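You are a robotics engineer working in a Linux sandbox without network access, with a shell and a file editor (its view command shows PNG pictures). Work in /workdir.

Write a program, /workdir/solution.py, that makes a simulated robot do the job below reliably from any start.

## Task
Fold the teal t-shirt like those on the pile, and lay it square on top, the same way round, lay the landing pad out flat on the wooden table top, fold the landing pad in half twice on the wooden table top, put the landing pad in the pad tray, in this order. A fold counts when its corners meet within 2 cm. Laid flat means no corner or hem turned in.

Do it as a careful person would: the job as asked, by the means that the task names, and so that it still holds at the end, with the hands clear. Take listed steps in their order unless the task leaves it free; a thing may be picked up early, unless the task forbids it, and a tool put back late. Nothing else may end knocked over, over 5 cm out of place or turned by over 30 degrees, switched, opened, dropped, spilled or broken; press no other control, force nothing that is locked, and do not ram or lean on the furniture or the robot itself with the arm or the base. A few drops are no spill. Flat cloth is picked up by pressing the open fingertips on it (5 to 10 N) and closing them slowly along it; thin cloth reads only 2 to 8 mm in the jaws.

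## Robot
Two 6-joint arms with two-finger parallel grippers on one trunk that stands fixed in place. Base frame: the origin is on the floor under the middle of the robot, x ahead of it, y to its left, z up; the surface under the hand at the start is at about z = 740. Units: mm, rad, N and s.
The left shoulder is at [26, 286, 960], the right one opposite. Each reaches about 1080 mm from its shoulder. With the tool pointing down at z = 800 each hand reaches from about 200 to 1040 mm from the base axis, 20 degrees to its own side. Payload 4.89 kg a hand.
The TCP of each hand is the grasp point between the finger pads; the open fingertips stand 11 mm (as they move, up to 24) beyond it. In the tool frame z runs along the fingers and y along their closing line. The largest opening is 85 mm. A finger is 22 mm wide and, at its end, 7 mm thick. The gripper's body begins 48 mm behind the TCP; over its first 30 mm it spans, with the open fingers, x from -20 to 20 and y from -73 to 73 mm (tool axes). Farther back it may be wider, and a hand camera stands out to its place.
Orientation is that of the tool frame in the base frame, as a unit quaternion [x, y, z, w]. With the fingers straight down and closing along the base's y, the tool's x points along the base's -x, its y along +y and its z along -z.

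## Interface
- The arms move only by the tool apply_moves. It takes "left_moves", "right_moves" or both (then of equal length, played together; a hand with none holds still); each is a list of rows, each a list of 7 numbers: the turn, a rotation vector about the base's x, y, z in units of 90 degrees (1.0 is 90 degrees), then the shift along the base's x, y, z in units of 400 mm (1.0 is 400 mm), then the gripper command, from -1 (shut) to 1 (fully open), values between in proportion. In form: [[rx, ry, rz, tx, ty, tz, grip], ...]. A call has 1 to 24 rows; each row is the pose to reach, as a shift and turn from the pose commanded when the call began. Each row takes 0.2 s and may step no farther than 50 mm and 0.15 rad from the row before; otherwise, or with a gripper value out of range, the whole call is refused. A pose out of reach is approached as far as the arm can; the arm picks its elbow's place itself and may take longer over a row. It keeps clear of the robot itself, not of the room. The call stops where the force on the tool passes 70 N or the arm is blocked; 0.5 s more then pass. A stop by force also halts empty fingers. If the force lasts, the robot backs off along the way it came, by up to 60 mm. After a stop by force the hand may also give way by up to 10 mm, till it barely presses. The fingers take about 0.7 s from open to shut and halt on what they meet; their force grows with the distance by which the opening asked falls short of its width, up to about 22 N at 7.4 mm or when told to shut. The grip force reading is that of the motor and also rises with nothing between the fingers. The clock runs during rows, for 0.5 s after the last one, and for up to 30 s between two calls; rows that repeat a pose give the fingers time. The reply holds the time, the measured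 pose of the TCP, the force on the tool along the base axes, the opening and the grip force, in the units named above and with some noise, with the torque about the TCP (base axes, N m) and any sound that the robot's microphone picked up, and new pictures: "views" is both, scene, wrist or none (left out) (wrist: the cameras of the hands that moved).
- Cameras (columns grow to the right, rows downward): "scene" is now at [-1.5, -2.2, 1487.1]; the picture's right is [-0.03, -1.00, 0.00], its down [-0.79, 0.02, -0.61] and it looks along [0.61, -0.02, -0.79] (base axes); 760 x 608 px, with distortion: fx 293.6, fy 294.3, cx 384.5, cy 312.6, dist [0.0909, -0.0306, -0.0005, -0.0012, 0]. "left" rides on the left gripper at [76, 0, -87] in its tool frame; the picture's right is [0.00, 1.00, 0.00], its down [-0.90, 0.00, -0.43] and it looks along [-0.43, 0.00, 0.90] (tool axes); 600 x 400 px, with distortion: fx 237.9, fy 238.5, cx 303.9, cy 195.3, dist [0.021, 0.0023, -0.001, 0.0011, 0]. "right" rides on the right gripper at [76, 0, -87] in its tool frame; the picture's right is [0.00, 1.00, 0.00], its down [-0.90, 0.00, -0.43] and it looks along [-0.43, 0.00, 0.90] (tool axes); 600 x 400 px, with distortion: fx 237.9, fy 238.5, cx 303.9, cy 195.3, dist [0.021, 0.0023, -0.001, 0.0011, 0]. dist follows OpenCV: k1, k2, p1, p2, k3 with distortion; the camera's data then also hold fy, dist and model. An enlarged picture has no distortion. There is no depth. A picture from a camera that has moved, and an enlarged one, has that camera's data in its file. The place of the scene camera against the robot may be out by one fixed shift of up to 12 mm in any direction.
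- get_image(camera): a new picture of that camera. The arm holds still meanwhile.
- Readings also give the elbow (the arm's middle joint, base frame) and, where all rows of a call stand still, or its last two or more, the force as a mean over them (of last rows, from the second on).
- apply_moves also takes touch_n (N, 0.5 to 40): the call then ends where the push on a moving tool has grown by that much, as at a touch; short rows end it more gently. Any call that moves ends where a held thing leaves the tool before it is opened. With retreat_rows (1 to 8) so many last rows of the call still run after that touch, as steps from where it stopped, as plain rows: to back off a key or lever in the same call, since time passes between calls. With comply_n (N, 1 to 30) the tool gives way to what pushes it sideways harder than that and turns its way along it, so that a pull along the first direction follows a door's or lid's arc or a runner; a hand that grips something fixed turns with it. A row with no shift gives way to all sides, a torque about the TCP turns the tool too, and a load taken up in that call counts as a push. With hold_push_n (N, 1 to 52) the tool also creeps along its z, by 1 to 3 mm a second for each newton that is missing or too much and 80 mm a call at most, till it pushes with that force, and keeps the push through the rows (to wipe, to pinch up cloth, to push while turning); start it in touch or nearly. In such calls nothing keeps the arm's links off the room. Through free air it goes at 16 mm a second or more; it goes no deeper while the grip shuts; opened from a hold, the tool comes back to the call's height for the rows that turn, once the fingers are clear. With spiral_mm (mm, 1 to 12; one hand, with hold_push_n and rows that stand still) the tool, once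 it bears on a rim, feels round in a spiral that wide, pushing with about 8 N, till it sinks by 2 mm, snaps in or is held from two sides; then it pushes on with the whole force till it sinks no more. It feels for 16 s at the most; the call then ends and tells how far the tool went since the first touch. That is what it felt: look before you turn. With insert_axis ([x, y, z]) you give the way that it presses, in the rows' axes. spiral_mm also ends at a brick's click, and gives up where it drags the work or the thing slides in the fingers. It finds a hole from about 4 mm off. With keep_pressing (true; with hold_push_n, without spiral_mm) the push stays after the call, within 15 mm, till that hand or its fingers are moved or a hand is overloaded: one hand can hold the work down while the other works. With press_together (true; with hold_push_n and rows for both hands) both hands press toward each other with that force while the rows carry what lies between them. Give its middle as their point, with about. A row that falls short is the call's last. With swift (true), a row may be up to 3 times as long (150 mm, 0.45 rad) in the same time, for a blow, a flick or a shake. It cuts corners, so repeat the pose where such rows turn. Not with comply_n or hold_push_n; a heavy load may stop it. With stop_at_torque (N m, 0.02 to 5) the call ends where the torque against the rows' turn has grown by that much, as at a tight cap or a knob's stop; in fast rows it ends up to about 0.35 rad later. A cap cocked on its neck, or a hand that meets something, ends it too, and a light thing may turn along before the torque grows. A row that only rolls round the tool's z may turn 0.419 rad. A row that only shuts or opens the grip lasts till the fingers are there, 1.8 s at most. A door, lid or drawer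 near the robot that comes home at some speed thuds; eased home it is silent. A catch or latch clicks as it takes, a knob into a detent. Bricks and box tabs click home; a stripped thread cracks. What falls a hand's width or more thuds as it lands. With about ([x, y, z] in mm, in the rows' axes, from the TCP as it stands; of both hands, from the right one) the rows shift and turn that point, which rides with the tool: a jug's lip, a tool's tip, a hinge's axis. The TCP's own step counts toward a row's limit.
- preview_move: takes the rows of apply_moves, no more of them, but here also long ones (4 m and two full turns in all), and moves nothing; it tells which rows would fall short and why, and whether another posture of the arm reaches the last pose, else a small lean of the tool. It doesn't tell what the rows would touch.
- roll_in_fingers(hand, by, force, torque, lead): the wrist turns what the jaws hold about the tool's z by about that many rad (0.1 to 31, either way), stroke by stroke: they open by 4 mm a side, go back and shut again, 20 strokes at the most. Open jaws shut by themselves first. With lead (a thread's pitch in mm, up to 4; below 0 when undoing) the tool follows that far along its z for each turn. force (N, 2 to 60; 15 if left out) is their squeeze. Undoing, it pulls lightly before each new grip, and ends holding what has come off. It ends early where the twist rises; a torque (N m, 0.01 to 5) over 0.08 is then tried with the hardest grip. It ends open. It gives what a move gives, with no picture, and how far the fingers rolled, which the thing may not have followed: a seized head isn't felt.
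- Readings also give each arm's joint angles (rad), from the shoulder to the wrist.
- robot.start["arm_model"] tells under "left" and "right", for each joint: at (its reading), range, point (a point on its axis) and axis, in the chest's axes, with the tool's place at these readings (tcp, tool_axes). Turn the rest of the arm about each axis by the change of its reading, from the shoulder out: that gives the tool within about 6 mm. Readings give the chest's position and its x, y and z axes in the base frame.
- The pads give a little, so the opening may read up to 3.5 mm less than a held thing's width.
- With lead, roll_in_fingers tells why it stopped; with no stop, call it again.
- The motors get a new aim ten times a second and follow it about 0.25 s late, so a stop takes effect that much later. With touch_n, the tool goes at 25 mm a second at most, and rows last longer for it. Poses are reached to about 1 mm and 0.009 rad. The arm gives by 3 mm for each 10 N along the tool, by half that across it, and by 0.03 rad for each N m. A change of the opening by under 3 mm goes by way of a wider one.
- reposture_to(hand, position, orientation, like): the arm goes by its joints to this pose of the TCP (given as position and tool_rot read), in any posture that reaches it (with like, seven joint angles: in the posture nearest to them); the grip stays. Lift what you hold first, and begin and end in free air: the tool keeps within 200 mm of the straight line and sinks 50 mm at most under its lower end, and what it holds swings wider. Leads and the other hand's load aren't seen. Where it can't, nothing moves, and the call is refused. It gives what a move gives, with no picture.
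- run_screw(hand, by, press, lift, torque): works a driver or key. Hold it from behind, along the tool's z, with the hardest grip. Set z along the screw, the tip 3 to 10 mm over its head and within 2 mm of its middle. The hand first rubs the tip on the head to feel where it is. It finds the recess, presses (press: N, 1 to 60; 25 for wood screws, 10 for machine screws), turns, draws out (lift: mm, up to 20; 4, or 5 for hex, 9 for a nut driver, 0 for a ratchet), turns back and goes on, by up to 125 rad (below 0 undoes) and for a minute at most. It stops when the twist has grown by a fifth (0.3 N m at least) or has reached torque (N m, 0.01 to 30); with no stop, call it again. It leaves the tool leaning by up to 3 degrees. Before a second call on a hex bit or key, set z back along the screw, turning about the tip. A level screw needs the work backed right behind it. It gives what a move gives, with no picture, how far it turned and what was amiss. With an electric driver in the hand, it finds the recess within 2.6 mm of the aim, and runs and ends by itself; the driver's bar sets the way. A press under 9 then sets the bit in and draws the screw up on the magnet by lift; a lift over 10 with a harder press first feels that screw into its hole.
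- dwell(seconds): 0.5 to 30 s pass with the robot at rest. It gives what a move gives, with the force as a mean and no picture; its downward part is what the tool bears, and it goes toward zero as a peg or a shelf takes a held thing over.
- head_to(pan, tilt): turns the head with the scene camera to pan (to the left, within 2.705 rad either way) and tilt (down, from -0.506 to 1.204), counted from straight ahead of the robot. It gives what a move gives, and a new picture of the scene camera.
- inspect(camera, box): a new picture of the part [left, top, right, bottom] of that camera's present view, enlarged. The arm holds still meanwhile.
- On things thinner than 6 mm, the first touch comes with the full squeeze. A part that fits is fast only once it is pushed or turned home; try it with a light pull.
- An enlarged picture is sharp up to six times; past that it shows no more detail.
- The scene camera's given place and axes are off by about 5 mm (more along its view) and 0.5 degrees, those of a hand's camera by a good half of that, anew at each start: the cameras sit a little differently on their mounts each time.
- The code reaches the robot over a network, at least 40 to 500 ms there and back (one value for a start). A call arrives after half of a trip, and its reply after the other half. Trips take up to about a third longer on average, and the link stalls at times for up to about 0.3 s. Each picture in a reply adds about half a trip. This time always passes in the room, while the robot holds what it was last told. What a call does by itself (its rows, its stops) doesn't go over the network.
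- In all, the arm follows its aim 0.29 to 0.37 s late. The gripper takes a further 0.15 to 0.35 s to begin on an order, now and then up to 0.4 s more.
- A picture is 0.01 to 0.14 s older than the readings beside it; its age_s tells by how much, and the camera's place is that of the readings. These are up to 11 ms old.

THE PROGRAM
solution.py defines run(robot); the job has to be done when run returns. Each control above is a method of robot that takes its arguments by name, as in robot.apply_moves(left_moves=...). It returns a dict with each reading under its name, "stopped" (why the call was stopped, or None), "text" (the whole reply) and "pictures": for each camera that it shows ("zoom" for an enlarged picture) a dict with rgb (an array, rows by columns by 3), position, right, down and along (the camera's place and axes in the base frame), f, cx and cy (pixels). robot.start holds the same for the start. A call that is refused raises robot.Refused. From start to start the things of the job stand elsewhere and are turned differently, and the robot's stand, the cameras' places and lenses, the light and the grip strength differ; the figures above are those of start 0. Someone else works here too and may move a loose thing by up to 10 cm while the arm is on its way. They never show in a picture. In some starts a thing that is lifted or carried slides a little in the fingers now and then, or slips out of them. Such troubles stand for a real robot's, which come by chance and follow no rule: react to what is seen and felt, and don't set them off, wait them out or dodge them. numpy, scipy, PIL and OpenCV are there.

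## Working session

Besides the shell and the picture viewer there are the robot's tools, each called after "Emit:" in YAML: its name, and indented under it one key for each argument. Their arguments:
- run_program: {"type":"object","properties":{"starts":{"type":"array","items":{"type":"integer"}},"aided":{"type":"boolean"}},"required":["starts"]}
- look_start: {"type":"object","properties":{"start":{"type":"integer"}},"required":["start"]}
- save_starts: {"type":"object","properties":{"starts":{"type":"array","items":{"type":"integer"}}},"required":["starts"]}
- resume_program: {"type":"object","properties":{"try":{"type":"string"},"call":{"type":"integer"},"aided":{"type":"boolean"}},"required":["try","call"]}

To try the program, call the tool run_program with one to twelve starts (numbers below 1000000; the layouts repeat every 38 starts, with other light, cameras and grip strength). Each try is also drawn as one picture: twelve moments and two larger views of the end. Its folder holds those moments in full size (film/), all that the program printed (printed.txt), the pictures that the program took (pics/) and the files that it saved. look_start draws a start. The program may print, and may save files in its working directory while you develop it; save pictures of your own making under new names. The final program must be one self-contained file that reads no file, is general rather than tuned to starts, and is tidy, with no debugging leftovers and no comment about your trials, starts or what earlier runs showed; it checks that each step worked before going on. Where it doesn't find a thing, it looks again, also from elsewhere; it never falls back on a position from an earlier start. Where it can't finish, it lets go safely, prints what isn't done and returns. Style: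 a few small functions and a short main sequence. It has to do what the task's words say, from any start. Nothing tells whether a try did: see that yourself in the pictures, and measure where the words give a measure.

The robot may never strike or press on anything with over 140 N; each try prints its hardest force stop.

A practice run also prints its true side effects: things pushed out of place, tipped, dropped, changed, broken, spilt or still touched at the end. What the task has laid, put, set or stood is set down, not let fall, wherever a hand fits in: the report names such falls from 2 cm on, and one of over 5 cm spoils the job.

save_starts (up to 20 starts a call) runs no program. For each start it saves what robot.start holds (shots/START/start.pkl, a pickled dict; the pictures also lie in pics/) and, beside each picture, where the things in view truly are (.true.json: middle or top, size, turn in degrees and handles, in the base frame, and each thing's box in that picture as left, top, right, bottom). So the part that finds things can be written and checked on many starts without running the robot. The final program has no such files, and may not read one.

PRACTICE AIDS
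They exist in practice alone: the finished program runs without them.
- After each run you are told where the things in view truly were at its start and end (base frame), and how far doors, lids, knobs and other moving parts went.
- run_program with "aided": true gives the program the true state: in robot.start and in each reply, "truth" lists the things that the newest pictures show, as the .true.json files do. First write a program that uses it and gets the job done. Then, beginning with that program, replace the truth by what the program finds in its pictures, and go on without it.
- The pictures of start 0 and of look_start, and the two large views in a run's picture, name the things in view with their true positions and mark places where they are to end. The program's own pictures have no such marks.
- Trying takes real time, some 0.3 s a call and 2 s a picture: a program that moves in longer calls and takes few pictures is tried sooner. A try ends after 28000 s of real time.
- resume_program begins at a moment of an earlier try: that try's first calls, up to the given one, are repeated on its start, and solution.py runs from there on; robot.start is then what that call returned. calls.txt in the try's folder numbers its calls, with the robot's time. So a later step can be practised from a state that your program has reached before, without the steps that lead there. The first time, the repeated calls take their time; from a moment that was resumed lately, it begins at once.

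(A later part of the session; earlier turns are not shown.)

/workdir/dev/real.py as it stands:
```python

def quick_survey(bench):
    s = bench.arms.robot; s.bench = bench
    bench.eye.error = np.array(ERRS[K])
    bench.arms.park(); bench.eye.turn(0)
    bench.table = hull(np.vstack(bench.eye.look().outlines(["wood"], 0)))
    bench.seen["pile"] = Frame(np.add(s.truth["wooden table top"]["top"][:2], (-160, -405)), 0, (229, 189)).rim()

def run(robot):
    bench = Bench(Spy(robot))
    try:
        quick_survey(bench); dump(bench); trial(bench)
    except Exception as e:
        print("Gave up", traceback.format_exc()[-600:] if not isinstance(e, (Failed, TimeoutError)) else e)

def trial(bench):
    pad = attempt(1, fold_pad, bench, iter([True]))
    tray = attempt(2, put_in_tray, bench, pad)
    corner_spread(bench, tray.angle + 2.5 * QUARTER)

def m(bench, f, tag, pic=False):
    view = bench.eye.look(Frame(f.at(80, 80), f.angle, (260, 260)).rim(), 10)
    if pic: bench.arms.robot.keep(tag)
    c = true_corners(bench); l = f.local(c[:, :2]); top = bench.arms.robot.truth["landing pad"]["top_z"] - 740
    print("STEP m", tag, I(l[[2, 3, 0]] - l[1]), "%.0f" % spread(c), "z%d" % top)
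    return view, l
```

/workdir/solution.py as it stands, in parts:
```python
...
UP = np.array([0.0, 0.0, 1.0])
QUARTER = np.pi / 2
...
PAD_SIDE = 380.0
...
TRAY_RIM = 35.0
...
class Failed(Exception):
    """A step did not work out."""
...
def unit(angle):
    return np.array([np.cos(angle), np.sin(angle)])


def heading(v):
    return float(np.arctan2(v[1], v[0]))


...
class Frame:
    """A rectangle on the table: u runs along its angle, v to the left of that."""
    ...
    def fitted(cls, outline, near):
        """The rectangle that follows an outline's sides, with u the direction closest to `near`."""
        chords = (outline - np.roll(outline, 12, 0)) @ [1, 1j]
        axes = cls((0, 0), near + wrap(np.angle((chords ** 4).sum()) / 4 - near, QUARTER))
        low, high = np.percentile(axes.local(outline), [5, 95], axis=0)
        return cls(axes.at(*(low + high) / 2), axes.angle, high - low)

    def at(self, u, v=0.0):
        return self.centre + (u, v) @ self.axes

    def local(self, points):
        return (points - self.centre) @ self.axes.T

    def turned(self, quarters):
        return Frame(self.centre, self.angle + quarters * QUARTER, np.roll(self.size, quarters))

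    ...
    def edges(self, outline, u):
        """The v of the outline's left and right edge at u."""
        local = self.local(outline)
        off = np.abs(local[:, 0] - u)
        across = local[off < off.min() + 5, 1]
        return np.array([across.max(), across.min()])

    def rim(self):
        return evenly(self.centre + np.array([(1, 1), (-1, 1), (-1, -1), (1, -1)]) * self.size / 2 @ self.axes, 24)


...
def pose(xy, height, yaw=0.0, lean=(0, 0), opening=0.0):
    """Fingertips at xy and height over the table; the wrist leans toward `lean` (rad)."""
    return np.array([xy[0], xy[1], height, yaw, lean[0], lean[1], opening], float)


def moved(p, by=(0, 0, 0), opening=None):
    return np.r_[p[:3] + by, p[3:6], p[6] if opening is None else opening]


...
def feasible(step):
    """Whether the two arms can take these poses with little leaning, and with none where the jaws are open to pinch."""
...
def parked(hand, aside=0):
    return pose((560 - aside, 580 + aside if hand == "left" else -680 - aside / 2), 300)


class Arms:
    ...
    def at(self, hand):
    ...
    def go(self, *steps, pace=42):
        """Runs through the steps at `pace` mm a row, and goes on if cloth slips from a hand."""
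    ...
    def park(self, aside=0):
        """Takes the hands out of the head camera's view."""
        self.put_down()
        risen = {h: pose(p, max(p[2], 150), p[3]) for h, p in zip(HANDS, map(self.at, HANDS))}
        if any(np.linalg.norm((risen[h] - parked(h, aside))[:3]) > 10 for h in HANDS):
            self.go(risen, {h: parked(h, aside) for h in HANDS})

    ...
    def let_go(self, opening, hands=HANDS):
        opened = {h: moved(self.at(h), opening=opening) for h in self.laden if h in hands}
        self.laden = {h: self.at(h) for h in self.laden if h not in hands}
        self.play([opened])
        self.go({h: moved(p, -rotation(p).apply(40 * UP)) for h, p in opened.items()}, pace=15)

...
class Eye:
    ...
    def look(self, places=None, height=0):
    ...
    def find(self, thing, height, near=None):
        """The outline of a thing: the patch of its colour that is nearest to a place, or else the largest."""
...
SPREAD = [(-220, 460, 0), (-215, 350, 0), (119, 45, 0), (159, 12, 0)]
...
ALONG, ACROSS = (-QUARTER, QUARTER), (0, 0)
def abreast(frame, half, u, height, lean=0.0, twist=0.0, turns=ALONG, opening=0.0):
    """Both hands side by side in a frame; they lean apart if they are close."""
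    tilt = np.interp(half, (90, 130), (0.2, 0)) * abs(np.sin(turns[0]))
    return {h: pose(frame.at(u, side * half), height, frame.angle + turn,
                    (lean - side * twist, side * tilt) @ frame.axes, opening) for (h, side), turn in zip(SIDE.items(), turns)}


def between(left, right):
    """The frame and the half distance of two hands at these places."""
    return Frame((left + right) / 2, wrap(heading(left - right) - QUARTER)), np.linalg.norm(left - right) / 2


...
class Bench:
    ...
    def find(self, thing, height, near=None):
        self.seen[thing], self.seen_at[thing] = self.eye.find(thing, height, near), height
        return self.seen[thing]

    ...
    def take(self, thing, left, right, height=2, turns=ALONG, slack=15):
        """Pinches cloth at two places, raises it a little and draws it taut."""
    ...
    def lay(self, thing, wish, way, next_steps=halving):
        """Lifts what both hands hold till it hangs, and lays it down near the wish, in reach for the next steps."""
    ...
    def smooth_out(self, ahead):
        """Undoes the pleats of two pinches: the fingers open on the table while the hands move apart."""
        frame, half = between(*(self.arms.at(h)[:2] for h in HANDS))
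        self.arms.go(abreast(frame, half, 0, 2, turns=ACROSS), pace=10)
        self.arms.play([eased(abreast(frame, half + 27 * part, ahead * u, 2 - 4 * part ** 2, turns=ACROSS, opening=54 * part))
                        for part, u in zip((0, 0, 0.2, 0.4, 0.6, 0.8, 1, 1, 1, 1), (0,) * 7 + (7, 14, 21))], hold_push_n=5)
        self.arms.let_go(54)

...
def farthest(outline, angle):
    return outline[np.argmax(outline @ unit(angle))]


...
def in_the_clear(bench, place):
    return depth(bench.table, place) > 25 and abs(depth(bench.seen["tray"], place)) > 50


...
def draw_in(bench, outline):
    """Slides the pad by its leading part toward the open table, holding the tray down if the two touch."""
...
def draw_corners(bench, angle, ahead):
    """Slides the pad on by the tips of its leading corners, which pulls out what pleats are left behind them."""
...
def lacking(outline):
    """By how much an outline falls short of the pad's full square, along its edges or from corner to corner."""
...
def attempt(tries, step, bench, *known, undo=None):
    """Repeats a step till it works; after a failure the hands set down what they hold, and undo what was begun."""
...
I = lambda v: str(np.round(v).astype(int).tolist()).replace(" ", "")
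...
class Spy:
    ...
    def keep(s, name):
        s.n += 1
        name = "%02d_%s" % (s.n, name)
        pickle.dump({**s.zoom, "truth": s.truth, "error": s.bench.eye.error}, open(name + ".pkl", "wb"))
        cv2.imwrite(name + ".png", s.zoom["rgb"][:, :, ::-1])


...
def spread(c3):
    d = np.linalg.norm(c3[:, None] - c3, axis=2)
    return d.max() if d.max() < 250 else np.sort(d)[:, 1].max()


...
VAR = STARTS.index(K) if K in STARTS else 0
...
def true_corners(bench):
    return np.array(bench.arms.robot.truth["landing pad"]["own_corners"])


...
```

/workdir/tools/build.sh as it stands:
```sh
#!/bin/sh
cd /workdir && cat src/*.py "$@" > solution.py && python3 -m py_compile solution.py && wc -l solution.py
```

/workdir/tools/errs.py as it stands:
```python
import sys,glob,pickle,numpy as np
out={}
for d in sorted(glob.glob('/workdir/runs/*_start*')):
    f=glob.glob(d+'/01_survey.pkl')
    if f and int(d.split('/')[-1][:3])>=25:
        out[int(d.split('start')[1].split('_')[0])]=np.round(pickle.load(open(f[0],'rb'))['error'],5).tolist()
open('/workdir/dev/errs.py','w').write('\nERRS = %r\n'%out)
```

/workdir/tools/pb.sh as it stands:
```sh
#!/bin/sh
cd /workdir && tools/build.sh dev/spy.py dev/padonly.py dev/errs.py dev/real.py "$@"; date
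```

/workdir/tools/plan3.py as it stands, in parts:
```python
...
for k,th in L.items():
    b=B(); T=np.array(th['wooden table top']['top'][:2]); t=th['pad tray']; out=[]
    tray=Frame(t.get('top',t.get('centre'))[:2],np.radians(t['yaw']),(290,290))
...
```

```bash
cd /workdir && cat src/50_flat.py src/20_eye.py; cat dev/padonly.py | head -30; cat tools/brief.sh; tools/brief.sh 070 | cut -c1-420
```

```text
# ---------------------------------------------------------------- laying the landing pad out

def corners(outline):
    """The outline's pointed corners: their tips, their inward directions and how far they are from square."""
    before, after = (np.roll(outline, k, 0) - outline for k in (10, -10))
    sense = np.sign(cv2.contourArea(np.float32(outline), True))
    angles = np.angle((before @ [1, 1j]) / (after @ [1, 1j])) * sense % (2 * np.pi)
    tips = np.flatnonzero((angles == ndimage.minimum_filter1d(angles, 21, mode="wrap")) & (angles < 2.4))
    return [(outline[i], unit(heading(before[i] + after[i])), abs(angles[i] - QUARTER)) for i in tips]


def farthest(outline, angle):
    return outline[np.argmax(outline @ unit(angle))]


def white_print(bench, outline):
    """The places on the pad that show its print."""
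    places = outline.mean(0) + np.mgrid[-300:301:6, -300:301:6].reshape(2, -1).T
    return np.reshape([p for p in places[bench.eye.view.shows(["grey"], places, 4)] if depth(outline, p) > 3], (-1, 2))


def own_corners(bench, outline):
    """The outline's corners, each with a doubt that it is one of the pad's own, which are square and far from the print."""
    white = white_print(bench, outline)
    return [(tip, inward, 40 * odd + BARE_CORNER - np.linalg.norm(white - tip, axis=1).min(initial=BARE_CORNER))
            for tip, inward, odd in corners(outline) if depth(hull(outline), tip) < 5]


def in_the_clear(bench, place):
    return depth(bench.table, place) > 25 and abs(depth(bench.seen["tray"], place)) > 50


def open_space(bench):
    return bench.room("pad", Frame((560, -30), 0, (PAD_SIDE + 20, PAD_SIDE + 20)), lambda frame: [])


def draw_in(bench, outline):
    """Slides the pad by its leading part toward the open table, holding the tray down if the two touch."""
    way = heading(open_space(bench).centre - outline.mean(0))
    place = farthest(outline, way)
    place = place + 50 * unit(heading(outline.mean(0) - place))
    tray, holding = bench.seen["tray"], {}
    if max(depth(tray, p) for p in outline) > -25:
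        holding = {"left": pose(tray.mean(0) + 70 * unit(heading(outline.mean(0) - tray.mean(0))), TRAY_FLOOR + 2)}
    hand = "left" if place[1] > 0 and not holding else "right"
    bench.wipe("pad", {**holding, hand: pose(place, 3)}, {**holding, hand: pose(place + 130 * unit(way), 3)}, 10)


def draw_out(bench, outline):
    """Opens a gathered pad by sliding its near corners apart, and then the ends of a diagonal."""
    line, half = between(*(farthest(outline, a) - 20 * unit(a) for a in (1.5 * QUARTER, 2.5 * QUARTER)))

    def apart(frame):
        return [abreast(frame, PAD_SIDE / 2 - 12, 0, 3, turns=ACROSS)]
    goal = bench.room("pad", Frame(line.at(10, -120), line.angle, (40, PAD_SIDE)), apart)
    bench.wipe("pad", abreast(line, half, 0, 3, turns=ACROSS), *apart(goal), 5)
    outline = bench.find("pad", 2)
    near, far = (farthest(outline, a) - inset * unit(a) for a, inset in ((1.5 * QUARTER, 20), (-0.27 * QUARTER, 38)))
    bench.wipe("pad", *({"left": pose(near, 3), "right": pose(p, 5)} for p in (far, near + 470 * unit(heading(far - near)))), 5)


def corner_grips(bench, outline):
    """Places to pinch at the two corners that most likely end one edge."""
    choices, rumpled = [], area(outline) < 0.88 * PAD_SIDE ** 2
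    for left, right in itertools.permutations(own_corners(bench, outline), 2):
        edge, half = between(left[0], right[0])
        grips = [left[0] + 22 * left[1] - 17 * edge.axes[1], right[0] + 22 * right[1] + 17 * edge.axes[1]]
        line, apart = between(*grips)
        body = edge.local(outline)[:, 0]
        if (90 < half < 210 and abs(edge.angle) < (1.9 if rumpled and body.mean() < 0 else 0.85)
                and all(feasible(abreast(line, apart - w, 0, 0, turns=ACROSS, opening=48)) for w in (0, 20))):
            pleats = sum(np.linalg.norm(p - q) < 70 for p in grips for q in bench.pinched)
            cramped = sum(not in_the_clear(bench, p) for p in grips)
            awkward = 50 * cramped + 10 * (pleats + abs(edge.angle) + 2 * (body.mean() > 0))
            choices.append((left[2] + right[2] + awkward + min(body.max(), -body.min()) - half, grips))
    return min(choices, key=lambda choice: choice[0])[1] if choices else []


def draw_corners(bench, angle, ahead):
    """Slides the pad on by the tips of its leading corners, which pulls out what pleats are left behind them."""
    outline = bench.find("pad", 2)
    diagonals = [angle + SIDE[h] * (2 - ahead) * QUARTER / 2 for h in HANDS]
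    edge, half = between(*(farthest(outline, a) - 17 * unit(a) for a in diagonals))
    steps = abreast(edge, half, 0, 3, turns=ACROSS), abreast(edge, min(half + 15, PAD_SIDE / 2 - 12), 30 * ahead, 3, turns=ACROSS)
    if half > 0.36 * PAD_SIDE and all(map(feasible, steps)):
        bench.wipe("pad", *steps, 4)


def hang_out(bench):
    """Lifts the pad by two corners and lays it down face up."""
    outline = bench.find("pad", 2)
    grips = corner_grips(bench, outline)
    if not (grips and all(in_the_clear(bench, p) for p in grips)):
        draw_in(bench, outline)
        raise Failed("the pad's corners were not free")
    line, half = between(*grips)
    face_up = len(white_print(bench, outline)) > 80
    ahead = 1 if (line.local(outline.mean(0))[0] < 0) == face_up else -1
    bench.take("pad", *grips, turns=ACROSS, slack=0.7 * PAD_SIDE - half)
    wish = Frame((560, -30), 1.3 * round(line.angle / QUARTER) * (ahead > 0), (PAD_SIDE + 20, PAD_SIDE + 20))
    laid = bench.lay("pad", wish, np.multiply(SPREAD, (ahead, 1, 1)),
                     lambda frame: halving(frame) + [abreast(frame, PAD_SIDE / 2, 215 * ahead, 3, turns=ACROSS)])
    bench.smooth_out(ahead)
    return laid.angle, ahead


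def spread_out(bench):
    outline = bench.find("pad", 2)
    if area(outline) < 0.45 * PAD_SIDE ** 2:
        draw_out(bench, outline)
    draw_corners(bench, *attempt(4, hang_out, bench))


def lacking(outline):
    """By how much an outline falls short of the pad's full square, along its edges or from corner to corner."""
    flat = Frame.fitted(outline, 0)
    rim = Frame(flat.centre, flat.angle, (PAD_SIDE, PAD_SIDE)).rim()
    tips = np.array([farthest(outline, flat.angle + (k + 0.5) * QUARTER) for k in range(4)])
    sides = np.linalg.norm(tips - np.roll(tips, 1, 0), axis=1)
    return max(PAD_SIDE - sides.min(), PAD_SIDE - area(outline) / PAD_SIDE, *(-depth(outline, p) for p in rim))


def lay_flat(bench):
    """Spreads the pad out till it fills its square."""
    bench.find("tray", TRAY_RIM - 10)
    for allowed in (12, 13, 14, 16, 18, 20):
        attempt(2, spread_out, bench)
        if lacking(bench.find("pad", 2)) < allowed:
            return
    raise Failed("the pad does not lie flat")


def shake_out(bench):
    """Lifts the pad by the top layer of one of its own corners, far from the print, till all folds fall open."""
    outline = bench.find("pad", 4)
    grips = [(doubt + inset, {"left": pose(tip + inset * inward, 7, wrap(heading(inward), np.pi), opening=46)})
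             for tip, inward, doubt in own_corners(bench, outline) for inset in (45, 65)
             if in_the_clear(bench, tip + inset * inward)]
    require(grips, "the pad's corners are not free")
    grip = min(grips, key=lambda choice: choice[0])[1]
    bench.approach("pad", grip)
    bench.pinch(grip)
    space = open_space(bench)
    bench.arms.go({"left": moved(grip["left"], 250 * UP, 0)}, {"left": pose(space.at(-120, 170), 580, -0.8)}, pace=30)
    bench.arms.go({"left": pose(space.at(-130, 150), 470, -0.8)}, {"left": pose(space.at(160, -160), 20, -0.8)}, pace=22)
    bench.unpinch(46, 3)


# ---------------------------------------------------------------- pictures

# log(red / green) and log(blue / green), counted from those of the wood
TINTS = {"wood": (0, 0), "face": (0.43, -0.49), "back": (0.43, -0.17), "grey": (-0.22, 0.35),
         "teal": (-0.8, 0.42), "blue": (-0.69, 0.9), "joint": (-0.58, 0.57)}
COLOURS = {"t-shirt": ["teal"], "pad": ["face", "back"], "tray": ["blue"]}


def project(cam, points):
    seen = (np.asarray(points, float) - cam["position"]) @ np.c_[cam["right"], cam["down"], cam["along"]]
    flat = seen[..., :2] / np.maximum(seen[..., 2:], 1)
    k1, k2 = cam.get("dist", (0, 0))[:2]
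    r2 = np.minimum((flat ** 2).sum(-1, keepdims=True), 2)
    return flat * (1 + k1 * r2 + k2 * r2 ** 2) * cam["f"] + (cam["cx"], cam["cy"])


def raised(xy, height):
    xy = np.atleast_2d(xy)
    return np.c_[xy, np.full(len(xy), TABLE + height)]


def corrected(cam, error):
    turn = Rot.from_rotvec(error[3:])
    return {**cam, "position": cam["position"] + error[:3], **{k: turn.apply(cam[k]) for k in ("right", "down", "along")}}


def morph(mask, how, size):
    return cv2.morphologyEx(np.uint8(mask), how, cv2.getStructuringElement(cv2.MORPH_ELLIPSE, (size | 1, size | 1)))


class View:
    """An undistorted picture with its pixels sorted by colour."""

    def __init__(self, cam):
        self.cam = cam
        self.logs = np.log(cv2.GaussianBlur(np.float32(cam["rgb"]), (0, 0), 1) + 4)
        tint = self.logs[..., ::2] - self.logs[..., 1:2]
        wood = np.abs(tint - (0.24, -0.39)).max(-1) < 0.16
        tint -= np.median(tint[wood], 0) if wood.any() else (0.24, -0.39)
        self.light = self.logs[..., 1] - np.median(self.logs[wood | ~wood.any(), 1])
        self.kind = np.argmin([np.linalg.norm(tint - t, axis=-1) for t in TINTS.values()], 0)
        self.kind[self.mask("wood") & (self.light < -0.9)] = list(TINTS).index("grey")

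    def mask(self, *tints):
        return np.isin(self.kind, [list(TINTS).index(t) for t in tints])

    def shows(self, tints, places, height=0):
        """Which of these places on the table show one of the tints."""
        pixels = project(self.cam, raised(places, height))
        return ndimage.map_coordinates(np.uint8(self.mask(*tints)), pixels.T[::-1], order=0) > 0

    def on_plane(self, pixels, height):
        c = self.cam
        flat = (np.atleast_2d(pixels) - (c["cx"], c["cy"])) / c["f"]
        rays = flat @ [c["right"], c["down"]] + c["along"]
        return c["position"][:2] + rays[:, :2] * (TABLE + height - c["position"][2]) / np.minimum(rays[:, 2:], -0.05)

    def traced(self, mask, height, least):
        """The outlines in mm of a mask's patches of at least that area, the largest first."""
        found = sorted(cv2.findContours(mask, cv2.RETR_EXTERNAL, cv2.CHAIN_APPROX_NONE)[0], key=cv2.contourArea)
        outlines = [self.on_plane(c[:, 0], height) for c in found[::-1]]
        return [evenly(o) for o in outlines if area(o) > least and np.linalg.norm(o.mean(0)) < 1400]

    def outlines(self, tints, height, least=12000):
        """The outlines of the patches of these tints with their white print."""
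        mask = morph(self.mask(*tints), cv2.MORPH_OPEN, 3)
        white = self.mask("grey") & (self.light > 0) & morph(mask, cv2.MORPH_DILATE, int(self.cam["f"] / 22))
        if "face" in tints:
            mask = morph(mask | morph(white, cv2.MORPH_OPEN, 3), cv2.MORPH_CLOSE, 7)
        return self.traced(mask, height, least)

    def layers(self, height):
        """The outlines of the stretches of the pad's face that no edge crosses."""
        light = self.logs[..., :2].mean(-1)
        edges = ndimage.gaussian_gradient_magnitude(light - ndimage.gaussian_filter(light, 4), 1) > 6 / self.cam["f"]
        return self.traced(morph(self.mask("face") & ~edges, cv2.MORPH_OPEN, 7), height, 300)


class Eye:
    """Finds things on the table in enlarged pictures."""

    def __init__(self, robot, arms):
        self.robot, self.arms, self.error, self.pan = robot, arms, np.zeros(6), None

    def turn(self, pan):
        if pan != self.pan:
            self.pan, self.scene = pan, self.robot.head_to(pan=pan - 0.1, tilt=0.92)["pictures"]["scene"]

    def look(self, places=None, height=0):
        size = np.array(self.scene["rgb"].shape[1::-1])
        box = np.r_[0, 0, size]
        if places is not None:
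            pixels = project(self.scene, raised(places, height))
            low = np.clip(pixels.min(0) - 25, 0, size - 60)
            box = np.r_[low, np.clip(pixels.max(0) + 25, low + 60, size)]
        zoom = self.robot.inspect(camera="scene", box=box.astype(int).tolist())["pictures"]["zoom"]
        return View(corrected(zoom, self.error))

    def from_hand(self, hand, box=(0, 0, 600, 400)):
        return View(self.robot.inspect(camera=hand, box=list(box))["pictures"]["zoom"])

    def find(self, thing, height, near=None):
        """The outline of a thing: the patch of its colour that is nearest to a place, or else the largest."""
        for aside, pan in ((0, 0), (200, 0), (200, 0.45), (200, -0.45)):
            self.arms.park(aside)
            self.turn(pan)
            patches = self.look().outlines(COLOURS[thing], height)
            patches = [o for o in patches if near is None or depth(o, near) > -90]
            if not patches:
                continue
            rough = patches[0] if near is None else max(patches, key=lambda o: depth(o, near))
            self.view = self.look(rough, height)
            patches = [o for o in self.view.outlines(COLOURS[thing], height) if depth(hull(o), rough.mean(0)) > 0]
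            if patches:
                return patches[0]
        raise Failed(f"the {thing} is nowhere to be seen")

    def confirm(self, outline, height):
        """Makes sure that no bare table shows where a thing was seen."""
        inward = outline.mean(0) - outline
        inside = outline + 10 * inward / np.linalg.norm(inward, axis=1, keepdims=True)
        inside = [p for p in inside if depth(outline, p) > 5]
        require(self.look(outline, height).shows(["wood"], inside, height).mean() < 0.11, "something has been moved")

    def fingertip(self, p):
        """The camera, the end of the dark fingers at pose p, and the pixel where it shows."""
        view = self.look(Frame(p[:2], 0, (120, 120)).rim(), p[2])
        end = p[:3] + TABLE * UP + rotation(p).apply([11, 0, -7])
        at, back = project(view.cam, [end, end - rotation(p).apply(UP)])
        steps = np.array([at - back, (at - back)[::-1] * (-1, 1)])
        light = view.logs.max(-1)
        pixels = np.stack(np.indices(light.shape)[::-1], -1)
        ahead, aside = np.moveaxis((pixels - at) @ np.linalg.inv(steps), -1, 0)
        near = (np.abs(aside) < 45) & (np.abs(ahead + 10) < 45)
        dark = (light < np.percentile(light[near], 3) + 0.4) & ~view.mask("teal", "blue")
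        dark = near & (morph(dark, cv2.MORPH_OPEN, 7) > 0)
        if not dark.any():
            return None
        last = np.percentile(ahead[dark], 99.5)
        middle = np.percentile(aside[dark & (ahead > last - 10)], [3, 97]).mean()
        return view.cam, end, at + (last, middle) @ steps

    def calibrate(self):
        """Finds how the head camera sits on its mount, from where it sees the fingertips."""
        self.turn(0)
        sights = []
        for spots in (((720, 200), (720, -400)), ((470, 130), (520, -330)), ((480, -80), (740, -240))):
            self.arms.go({h: pose(xy, 90, heading(xy), 0.45 * unit(heading(xy))) for h, xy in zip(HANDS, spots)})
            sights += filter(None, (self.fingertip(self.arms.at(h)) for h in HANDS))
        scale = np.repeat([8, 0.008], 3)

        def misfit(e):
            return np.concatenate([e] + [(project(corrected(c, e * scale), p) - seen) * 1000 / c["f"] for c, p, seen in sights])
        rough = least_squares(misfit, np.zeros(6), loss="soft_l1").x
        self.error += least_squares(misfit, rough, loss="cauchy", f_scale=2).x * scale



def dump(bench):
    a = bench.arms
    o = bench.find("t-shirt", 3); c = o.mean(0); p = bench.seen["pile"].mean(0)
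    a.go({"right": pose(c, 100, 0, opening=48)}, {"right": pose(c, 0, 0, opening=48)})
    now = a.at("right"); a.play([{"right": moved(now, opening=x)} for x in (48, 0, 0)], hold_push_n=7.5)
    a.go({"right": pose(c + (0, -100), 330)}, {"right": pose(p + (0, -200), 330)}, {"right": pose(p + (0, -200), 300, opening=60)}, pace=46)
    del bench.seen["t-shirt"]

def snap(bench, name, places, height=10):
    bench.eye.look(places, height); bench.arms.robot.keep(name)

def run(robot):
    bench = Bench(Spy(robot))
    try:
        survey(bench); dump(bench); trial(bench)
    except Exception as e:
        print("Gave up", traceback.format_exc()[-600:] if not isinstance(e, Failed) else e)

STARTS = [76, 78, 79, 80, 83, 84, 85, 86, 88, 89, 92, 98]
VAR = STARTS.index(K) if K in STARTS else 0

def hand_snap(bench, name, hands=HANDS, box=(100, 30, 500, 330)):
    for h in hands:
        bench.eye.robot.inspect(camera=h, box=list(box)); bench.arms.robot.keep(name + "_" + h)

def true_corners(bench):
    return np.array(bench.arms.robot.truth["landing pad"]["own_corners"])


#!/bin/sh
cd /workdir; for d in runs/$1_*; do printf "%s: " ${d#*start}; grep -E "^(STEP |VAR|Gave|   ! .*limit)" $d/log.txt | sed -E "s/^STEP //; s/ t=[0-9]+ \[[-0-9,]*\] [-0-9.]* size \[[0-9,]*\]//; s/ ok$//; s/^   !.*/FORCE/; s/^(hang_out|draw_out|shake_out|lay_flat).* open ([0-9.]+)/\1 \2/; s/^hang_out/H/; s/^draw_out/D/; s/^shake_out/SHAKE/; s/^lay_flat/flat/; s/^fold_once pairs/f1/; s/^fold_again up/f2/; s/^even_corners up/ev/; s/^put_in_tray up/TRAY/; s/^corner_spread (apart [0-9]+).*/\1/; s/ top ([0-9]+) open [0-9.]+/ z\1/; s/\],\[/ /g; s/\[\[/(/; s/\]\]/)/; s/ max / /; s/FAIL (the |a )?(.{1,14}).*/!\2/" | tr '\n' ';'; echo; done; date
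104: D 0.72;H 0.67 !there is no ro;H 0.68 !there is no ro;H 0.94;H 1.00;flat 1.00;f1 [8,1] [8,7] 11 z27;f2 (-15,1 -7,-6 -25,-3) 25 z52;ev (-15,1 -7,-6 -10,-13) 18 z51;TRAY (-9,5 -3,4 -4,-6) 13 z35;apart 14;
114: H 1.00;flat 1.00;f1 [15,1] [10,6] 15 z26;f2 (-15,-1 -11,0 -29,-3) 29 z43;ev (-14,0 -10,1 -12,-14) 19 z42;TRAY (-1,-1 3,4 3,-10) 13 z34;apart 3;SHAKE 0.35;D 0.41;H 0.82;H 1.00;flat 1.00;f1 [-16,-9] [-11,-8] 19 z26;f2 (-10,4 -10,10 -28,4) 28 z29;ev (-10,4 -10,10 -28,4) 28 z29;TRAY (-3,2 -13,7 -23,5) 23 z29;apart 22;VAR the corners do not meet in the tray;
117: H 1.00;flat 1.00;f1 [14,1] [8,3] 14 z24;f2 (-16,5 -7,-4 -27,-3) 27 z36;ev (-16,4 5,-11 -8,-16) 26 z34;TRAY (-1,8 14,-5 5,-11) 20 z41;apart 12;SHAKE 0.32;D 0.38;H 0.68;H 0.74 !pad's corners ;H 0.99;H 1.00;H 1.00;H 1.00;H 1.00;flat 1.00 !pad does not l;H 1.00;H 1.00;H 0.99;H 1.00;H 0.15 !budget;flat 0.15 !budget;Gave up budget;
140: H 1.00;flat 1.00;f1 [12,0] [8,6] 12 z24;f2 (-13,0 -7,-7 -24,-9) 26 z33;ev (-13,0 -6,-7 -19,-12) 22 z32;TRAY (-3,2 5,-1 -8,-3) 13 z33;apart 3;SHAKE 0.31;D 0.40;H 0.53;H 0.54 !pad's corners ;H 0.53 !cloth slipped ;H 0.46;H 0.49;D 0.51;H 0.97;H 0.94;H 0.95;flat 0.97 !pad does not l;H 0.94;H 0.94;H 0.96;H 0.88 !budget;flat 0.88 !budget;Gave up budget;
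77: D 0.81;H 0.99;H 1.00;H 1.00;H 1.00;flat 1.00;f1 [13,5] [20,5] 21 z24;f2 (-21,7 -5,-2 -28,5) 29 z38;ev (-22,6 -4,-2 -24,2) 25 z35;TRAY (-16,7 0,5 -13,9) 19 z35;apart 18;
78: H 1.00;flat 1.00;f1 [14,3] [9,4] 15 z26;f2 (-14,1 -11,2 -27,3) 28 z44;ev (-14,1 -11,2 -16,-6) 18 z43;TRAY (-4,2 -2,5 -4,-6) 11 z35;apart 3;SHAKE 0.29;D 0.35;H 0.35 !pad's corners ;H 0.36 !pad's corners ;H 0.36 !pad's corners ;H 0.36 !pad's corners ;D 0.42;H 0.70;H 0.77 !cloth slipped ;H 0.79;H 0.80;H 0.76;H 0.89;H 1.00;flat 1.00 !pad does not l;H 0.82 !budget;flat 0.82 !budget;Gave up budget;
80: H 1.00;flat 1.00;f1 [14,2] [10,6] 15 z25;f2 (-13,-2 -7,-4 -27,-4) 27 z36;ev (-14,-2 -7,-4 -18,-11) 22 z35;TRAY (-11,2 -9,1 -14,-9) 17 z37;apart 3;SHAKE 0.34;D 0.45;H 0.46 !pad's corners ;H 0.77;H 0.84;H 1.00;flat 1.00;f1 [-362,31] [-369,12] 21 z23;f2 (10,-12 27,-12 -5,4) 35 z27;ev (10,-12 27,-12 -5,4) 35 z27;TRAY (9,-7 22,-5 -4,-1) 27 z32;apart 28;VAR the corners do not meet in the tray;
83: H 0.99 !pad's corners ;H 0.99 !pad's corners ;H 1.00;flat 1.00;f1 [11,0] [11,1] 12 z26;f2 (-14,3 -13,7 -31,4) 31 z40;ev (-14,3 -12,7 -15,-6) 17 z39;TRAY (-16,3 -16,8 -16,-7) 18 z36;apart 3;SHAKE 0.34;D 0.38;H 0.34 !cloth slipped ;H 0.46;FORCE;D 0.56;H 0.61;H 0.65;H 0.85;H 1.00;H 0.95;flat 0.95 !pad does not l;H 0.97;H 0.16 !budget;flat 0.16 !budget;Gave up budget;
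84: H 1.00 !pad's corners ;H 1.00 !pad's corners ;H 1.00;flat 1.00;f1 [11,0] [9,6] 12 z25;f2 (-18,2 -8,-5 -27,-2) 27 z56;ev (-18,1 -7,-4 -22,-5) 23 z53;TRAY (-17,9 2,9 3,19) 23 z35;apart 26;VAR the corners do not meet in the tray;SHAKE 0.36;D 0.41;H 0.44 !pad's corners ;H 0.71;H 0.96;H 1.00;flat 1.00;f1 [-357,0] [-363,-2] 38 z23;f2 (1,1 26,17 -11,32) 51 z31;ev (1,1 26,17 -11,32) 51 z31;TRAY (-4,9 20,45 -7,32) 58 z36;
89: H 1.00;flat 1.00;f1 [12,1] [8,4] 12 z25;f2 (-10,-2 4,-3 -25,-1) 29 z36;ev (-11,-1 3,-4 -10,-13) 17 z36;TRAY (-11,3 -2,3 -11,-10) 16 z39;apart 3;SHAKE 0.35;D 0.49;H 0.46 !pinch missed t;H 0.63;H 0.61;H 0.95;H 1.00;H 1.00;H 1.00;flat 1.00 !pad does not l;H 1.00;H 1.00;H 1.00;H 1.00;flat 1.00 !budget;Gave up budget;
91: D 0.83;H 1.00;H 1.00;flat 1.00;f1 [8,12] [8,7] 15 z25;f2 (-10,-6 -13,5 -29,11) 31 z36;ev (-10,-6 -13,5 -11,-1) 14 z38;TRAY (-5,-5 -11,9 -1,2) 15 z38;apart 18;
98: H 1.00 !pad's corners ;H 1.00;flat 1.00;f1 [16,1] [10,3] 16 z25;f2 (-13,0 -12,0 -30,-2) 30 z29;ev (-13,0 -12,0 -11,-17) 21 z26;TRAY (3,1 7,9 12,-8) 17 z33;apart 15;SHAKE 0.37;D 0.46;H 0.99;H 1.00;H 1.00;flat 1.00;f1 [-20,-40] [-7,-32] 45 z25;f2 (-15,6 -12,46 -42,10) 51 z26;ev (-12,5 -12,46 -42,10) 51 z26;TRAY (3,1 -22,9 -39,16) 45 z32;apart 47;VAR the corners do not meet in the tray;
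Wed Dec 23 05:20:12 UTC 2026
```

```bash
cd /workdir
cat > /tmp/t.py <<'E'
import sys,json,glob; sys.path.insert(0,'/workdir')
from solution import *
fs=sorted(glob.glob('/workdir/shots/*/pics/*scene*.true.json'))
T=[];R=[];P=[];D=[]
for f in fs:
    t=json.load(open(f)); t=t if isinstance(t,list) else t['things']
    for o in t:
        if o['name'].startswith('wooden'): T.append(o.get('top',o.get('centre'))[:2]); sz=o.get('size')
        if o['name']=='pad tray' and 'centre' in o: R.append(o['centre'][:2])
        if o['name'].startswith('folded'): P.append(o['centre'][:2])
        if o['name'].startswith('landing'): D.append(o['centre'][:2]+[heading(np.subtract(o['own_corners'][3],o['own_corners'][0]))])
for n,a in (('table',T),('tray',R),('pile',P),('pad',D)): print(n,len(a),np.min(a,0),np.max(a,0))
print(sz)
for name,ang,ahead in (('+90 fwd',QUARTER,1),('+90 back',QUARTER,-1),('-90 fwd',-QUARTER,1),('-90 back',-QUARTER,-1)):
    print(name)
    for x in range(440,740,30):
        row=''
        for y in range(-420,200,30):
            f=Frame((x,y),ang)
            a=all(feasible(abreast(f,160,*p,turns=ACROSS)) for p in np.multiply(SPREAD,(ahead,1,1)))
            b=feasible(abreast(f,190,215*ahead,3,turns=ACROSS))
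            c=feasible(abreast(Frame((x,y),-ang),173,0,0,turns=(QUARTER,QUARTER),opening=48))
            row+='#' if a and b and c else 'a' if a and b else 'c' if c else '.'
        print(x,row)
E
python3 /tmp/t.py
```

```text
table 38 [ 555. -300.] [ 755. -100.]
tray 32 [645. 175.] [966. 509.]
pile 30 [ 445. -705.] [ 605. -505.]
pad 38 [353.   105.    -0.33] [568.   331.     0.27]
[1580.0, 730.0]
+90 fwd
440 ........ccccccccccccc
470 .......cccccc#ccccccc
500 ......cccccccc#cccccc
530 .......cccccccccccccc
560 ........ccccccccccccc
590 .........cccccccccccc
620 ..........ccccccccccc
650 ............ccccccccc
680 ..............ccccccc
710 ...............cccccc
+90 back
440 ........cccc##ccccccc
470 .......cccc####cccccc
500 ......cccc#######cccc
530 .......c########ccccc
560 .....aaa#######cccccc
590 .....aaaa#####ccccccc
620 .....aaaaa###cccccccc
650 ......aaaaaaccccccccc
680 ......aaaa....ccccccc
710 ...............cccccc
-90 fwd
440 .....................
470 ...............a.....
500 ..............a......
530 .....................
560 .....................
590 .....................
620 .....................
650 .....................
680 .....................
710 .....................
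-90 back
440 ...............aa....
470 ..............aaaa...
500 ............aaaaaaa..
530 .............aaaaaaaa
560 ..............aaaaaaa
590 ...............aaaaaa
620 ................aaaaa
650 .................aaaa
680 ...................aa
710 .....................
```

```bash
cd /workdir && cp -r src old/src071 && cat > dev/y.py <<'E'

class V:
    pre, axis, d, twist, us, insets, end, ang, rad, high, ends = 0, 0, 1, (0.6, 0.3), (0, 0), (17, 17), (178, 182, 186), -0.7, -4, 45, (-0.6, -0.6)
    def __init__(s, **k): s.__dict__.update(k)

def side_hang(bench):
    outline = bench.find("pad", 2)
    f = Frame.fitted(outline, -QUARTER)
    tips = [farthest(outline, f.angle + s * QUARTER / 2) - 22 * unit(f.angle + s * QUARTER / 2) - s * 17 * f.axes[1] for s in (1, -1)]
    line, half = between(*tips)
    if not (all(in_the_clear(bench, p) for p in tips) and all(feasible(abreast(line, half - w, 0, 0, turns=ACROSS, opening=48)) for w in (0, 20))):
        draw_in(bench, outline); raise Failed("the pad's corners were not free")
    bench.take("pad", *tips, turns=ACROSS, slack=0.7 * PAD_SIDE - half)
    laid = bench.lay("pad", Frame((560, -30), 0.15, (400, 400)), SPREAD,
                     lambda frame: [abreast(frame.turned(-1), 175, 0, 0, turns=(QUARTER, QUARTER), opening=48), abreast(frame, PAD_SIDE / 2, 215, 3, turns=ACROSS)])
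    bench.smooth_out(1)
    return laid.angle, 1

def vswing(P, frame, half, turn, out=0):
    height = np.interp(turn, (0, 0.35, 2.6, np.pi), (11, P.high, P.high, 24))
    lean = np.interp(turn, (0, 0.5), (0.6, -0.5))
    spoke = Frame(frame.at(-P.d * (75 + 15 * np.sin(turn))), frame.angle + QUARTER - P.d * turn)
    r = np.sqrt(half ** 2 - height ** 2) + P.rad * max(np.sin(turn), 0) + out
    return {"left": pose(spoke.at(r), height, spoke.angle - (P.d < 0) * np.pi, P.d * lean * spoke.axes[1]), "right": parked("right")}

def meas(bench, P, laid, tag, pic=False):
    bench.eye.look(laid.rim(), 20)
    if pic: bench.arms.robot.keep(tag)
    c = true_corners(bench)[P.order]
    l = (c[:, :2] - c[0, :2]) @ np.array([laid.axes[1], -P.d * laid.axes[0]]).T
    z = c[:, 2].max() - 740
    if tag == "pairs": print("STEP m pairs", I(l[1]), I(l[3] - l[2]), "#%d" % bench.arms.robot.calls)
    else: print("STEP m", tag, I(l[1:]), "%.0f" % spread(c), "z%d" % z if z > 6 else "")

def vfold(bench, P):
    outline = bench.find("pad", 2)
    flat = Frame.fitted(outline, P.axis * QUARTER)
    tips = {(a, b): farthest(outline, flat.angle + heading((a, b))) for a in (1, -1) for b in (1, -1)}
    us = [flat.local((tips[1, b] + tips[-1, b]) / 2)[0] + u for b, u in zip((1, -1), P.us)]
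    left, right = flat.edges(outline, 0)
    c = flat.local(true_corners(bench)[:, :2])
    P.order = [int(np.argmax(c @ (a * P.d, b))) for a, b in ((-1, -1), (1, -1), (1, 1), (-1, 1))]
    print("STEP m", P.order, "us", I(us), I([c[P.order[2:], 0].mean(), c[P.order[:2], 0].mean()]))
    bench.take("pad", flat.at(us[0], left - P.insets[0]), flat.at(us[1], right + P.insets[1]), turns=(P.d * QUARTER, QUARTER))
    way = np.array([(150, 210, 0, P.twist[0]), (85, 160, 0, P.twist[0]), (10, 85, -0.3, P.twist[1]), (-75, 11, -0.6, 0)]) * (P.d, 1, P.d, P.d)
    laid = bench.lay("pad", Frame((560, -30), P.ang, (190, 380)), way, lambda f: [vswing(P, f, 175, t) for t in (1, 2, 3)])
    bench.arms.let_go(26, ["right"])
    bench.arms.go({"right": moved(bench.arms.at("right"), 100 * UP)}, {"right": parked("right")})
    meas(bench, P, laid, "pairs", True)
    return laid, abs(laid.local(bench.arms.at("left")[:2])[1])

def vflat(bench, P):
    global halving
    if P.axis: halving = lambda frame: [abreast(frame.turned(-1), 175, 0, 0, turns=(P.d * QUARTER, QUARTER), opening=48)]
    if P.pre:
        bench.find("tray", TRAY_RIM - 10)
        draw_corners(bench, *attempt(4, side_hang, bench))
        short = lacking(bench.find("pad", 2)); bench.arms.robot.keep("flat"); print("STEP m lack%.0f" % short)
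        if short < 13: return
    attempt(2, lay_flat, bench)

def trial(bench):
    print("VAR", P.__dict__)
    vflat(bench, P)
    laid, half = vfold(bench, P)
    bench.arms.go(*(vswing(P, laid, half, t) for t in np.linspace(0, np.radians(P.end[0]), 19)[1:]), pace=20)
    for e in P.end:
        bench.arms.go(vswing(P, laid, half, np.radians(e)), pace=15); meas(bench, P, laid, "a%d" % e)
    bench.arms.let_go(26); bench.arms.park(); meas(bench, P, laid, "free", True)
E
cat > dev/x.py <<'E'
BUDGET = 400
P = [V(pre=1, axis=-1), V(axis=-1, d=-1), V(pre=1, axis=-1, twist=(.4, .2)), V(axis=-1, d=-1, twist=(.4, .2))][VAR % 4]
E
tools/pb.sh dev/y.py dev/x.py; cat > /tmp/t.py <<'E'
import sys,json,glob; sys.path.insert(0,'/workdir')
from solution import *
for turns in ((1,1),(-1,1),(3,1)):
  for ang in (-1.57,-1.3):
    print(turns,ang)
    for x in range(440,740,60):
        print(x,''.join('#' if feasible(abreast(Frame((x,y),ang),173,0,0,turns=np.multiply(turns,QUARTER),opening=48)) else '.' for y in range(-420,300,30)))
P=V(d=-1)
way = np.array([(150, 210, 0, P.twist[0]), (85, 160, 0, P.twist[0]), (10, 85, -0.3, P.twist[1]), (-75, 11, -0.6, 0)]) * (P.d, 1, P.d, P.d)
for x in range(440,740,30):
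    print(x,''.join('.ab#'[all(feasible(abreast(Frame((x,y),-.7),173,*p,turns=(-QUARTER,QUARTER))) for p in way)+2*all(feasible(vswing(P,Frame((x,y),-.7),175,t)) for t in (1,2,3))] for y in range(-420,300,30)))
E
python3 /tmp/t.py
```

```text
1190 solution.py
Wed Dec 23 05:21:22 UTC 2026
(1, 1) -1.57
440 ........################
500 ......##################
560 ........################
620 ..........##############
680 ..............##########
(1, 1) -1.3
440 .........###############
500 .......#################
560 ......##################
620 .........###############
680 ............############
(-1, 1) -1.57
440 ........#############...
500 ......###############...
560 ........#############...
620 ..........###########...
680 ..............######....
(-1, 1) -1.3
440 .........###############
500 .......#################
560 ......##################
620 .........###############
680 ............############
(3, 1) -1.57
440 ........................
500 ........................
560 ........................
620 ........................
680 ........................
(3, 1) -1.3
440 ........................
500 ........................
560 ........................
620 ........................
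680 ........................
440 ........bbb######bbbb...
470 ........bb########bbbbb.
500 .........#########bbbbbb
530 .........#########bbbbbb
560 ..........########bbbbbb
590 ..........bb######bbbbbb
620 ...........bb#####bbbbbb
650 ............bbb##bbbbbbb
680 .............bbbbbbbbbbb
710 ..............bbbbbbbbbb
```

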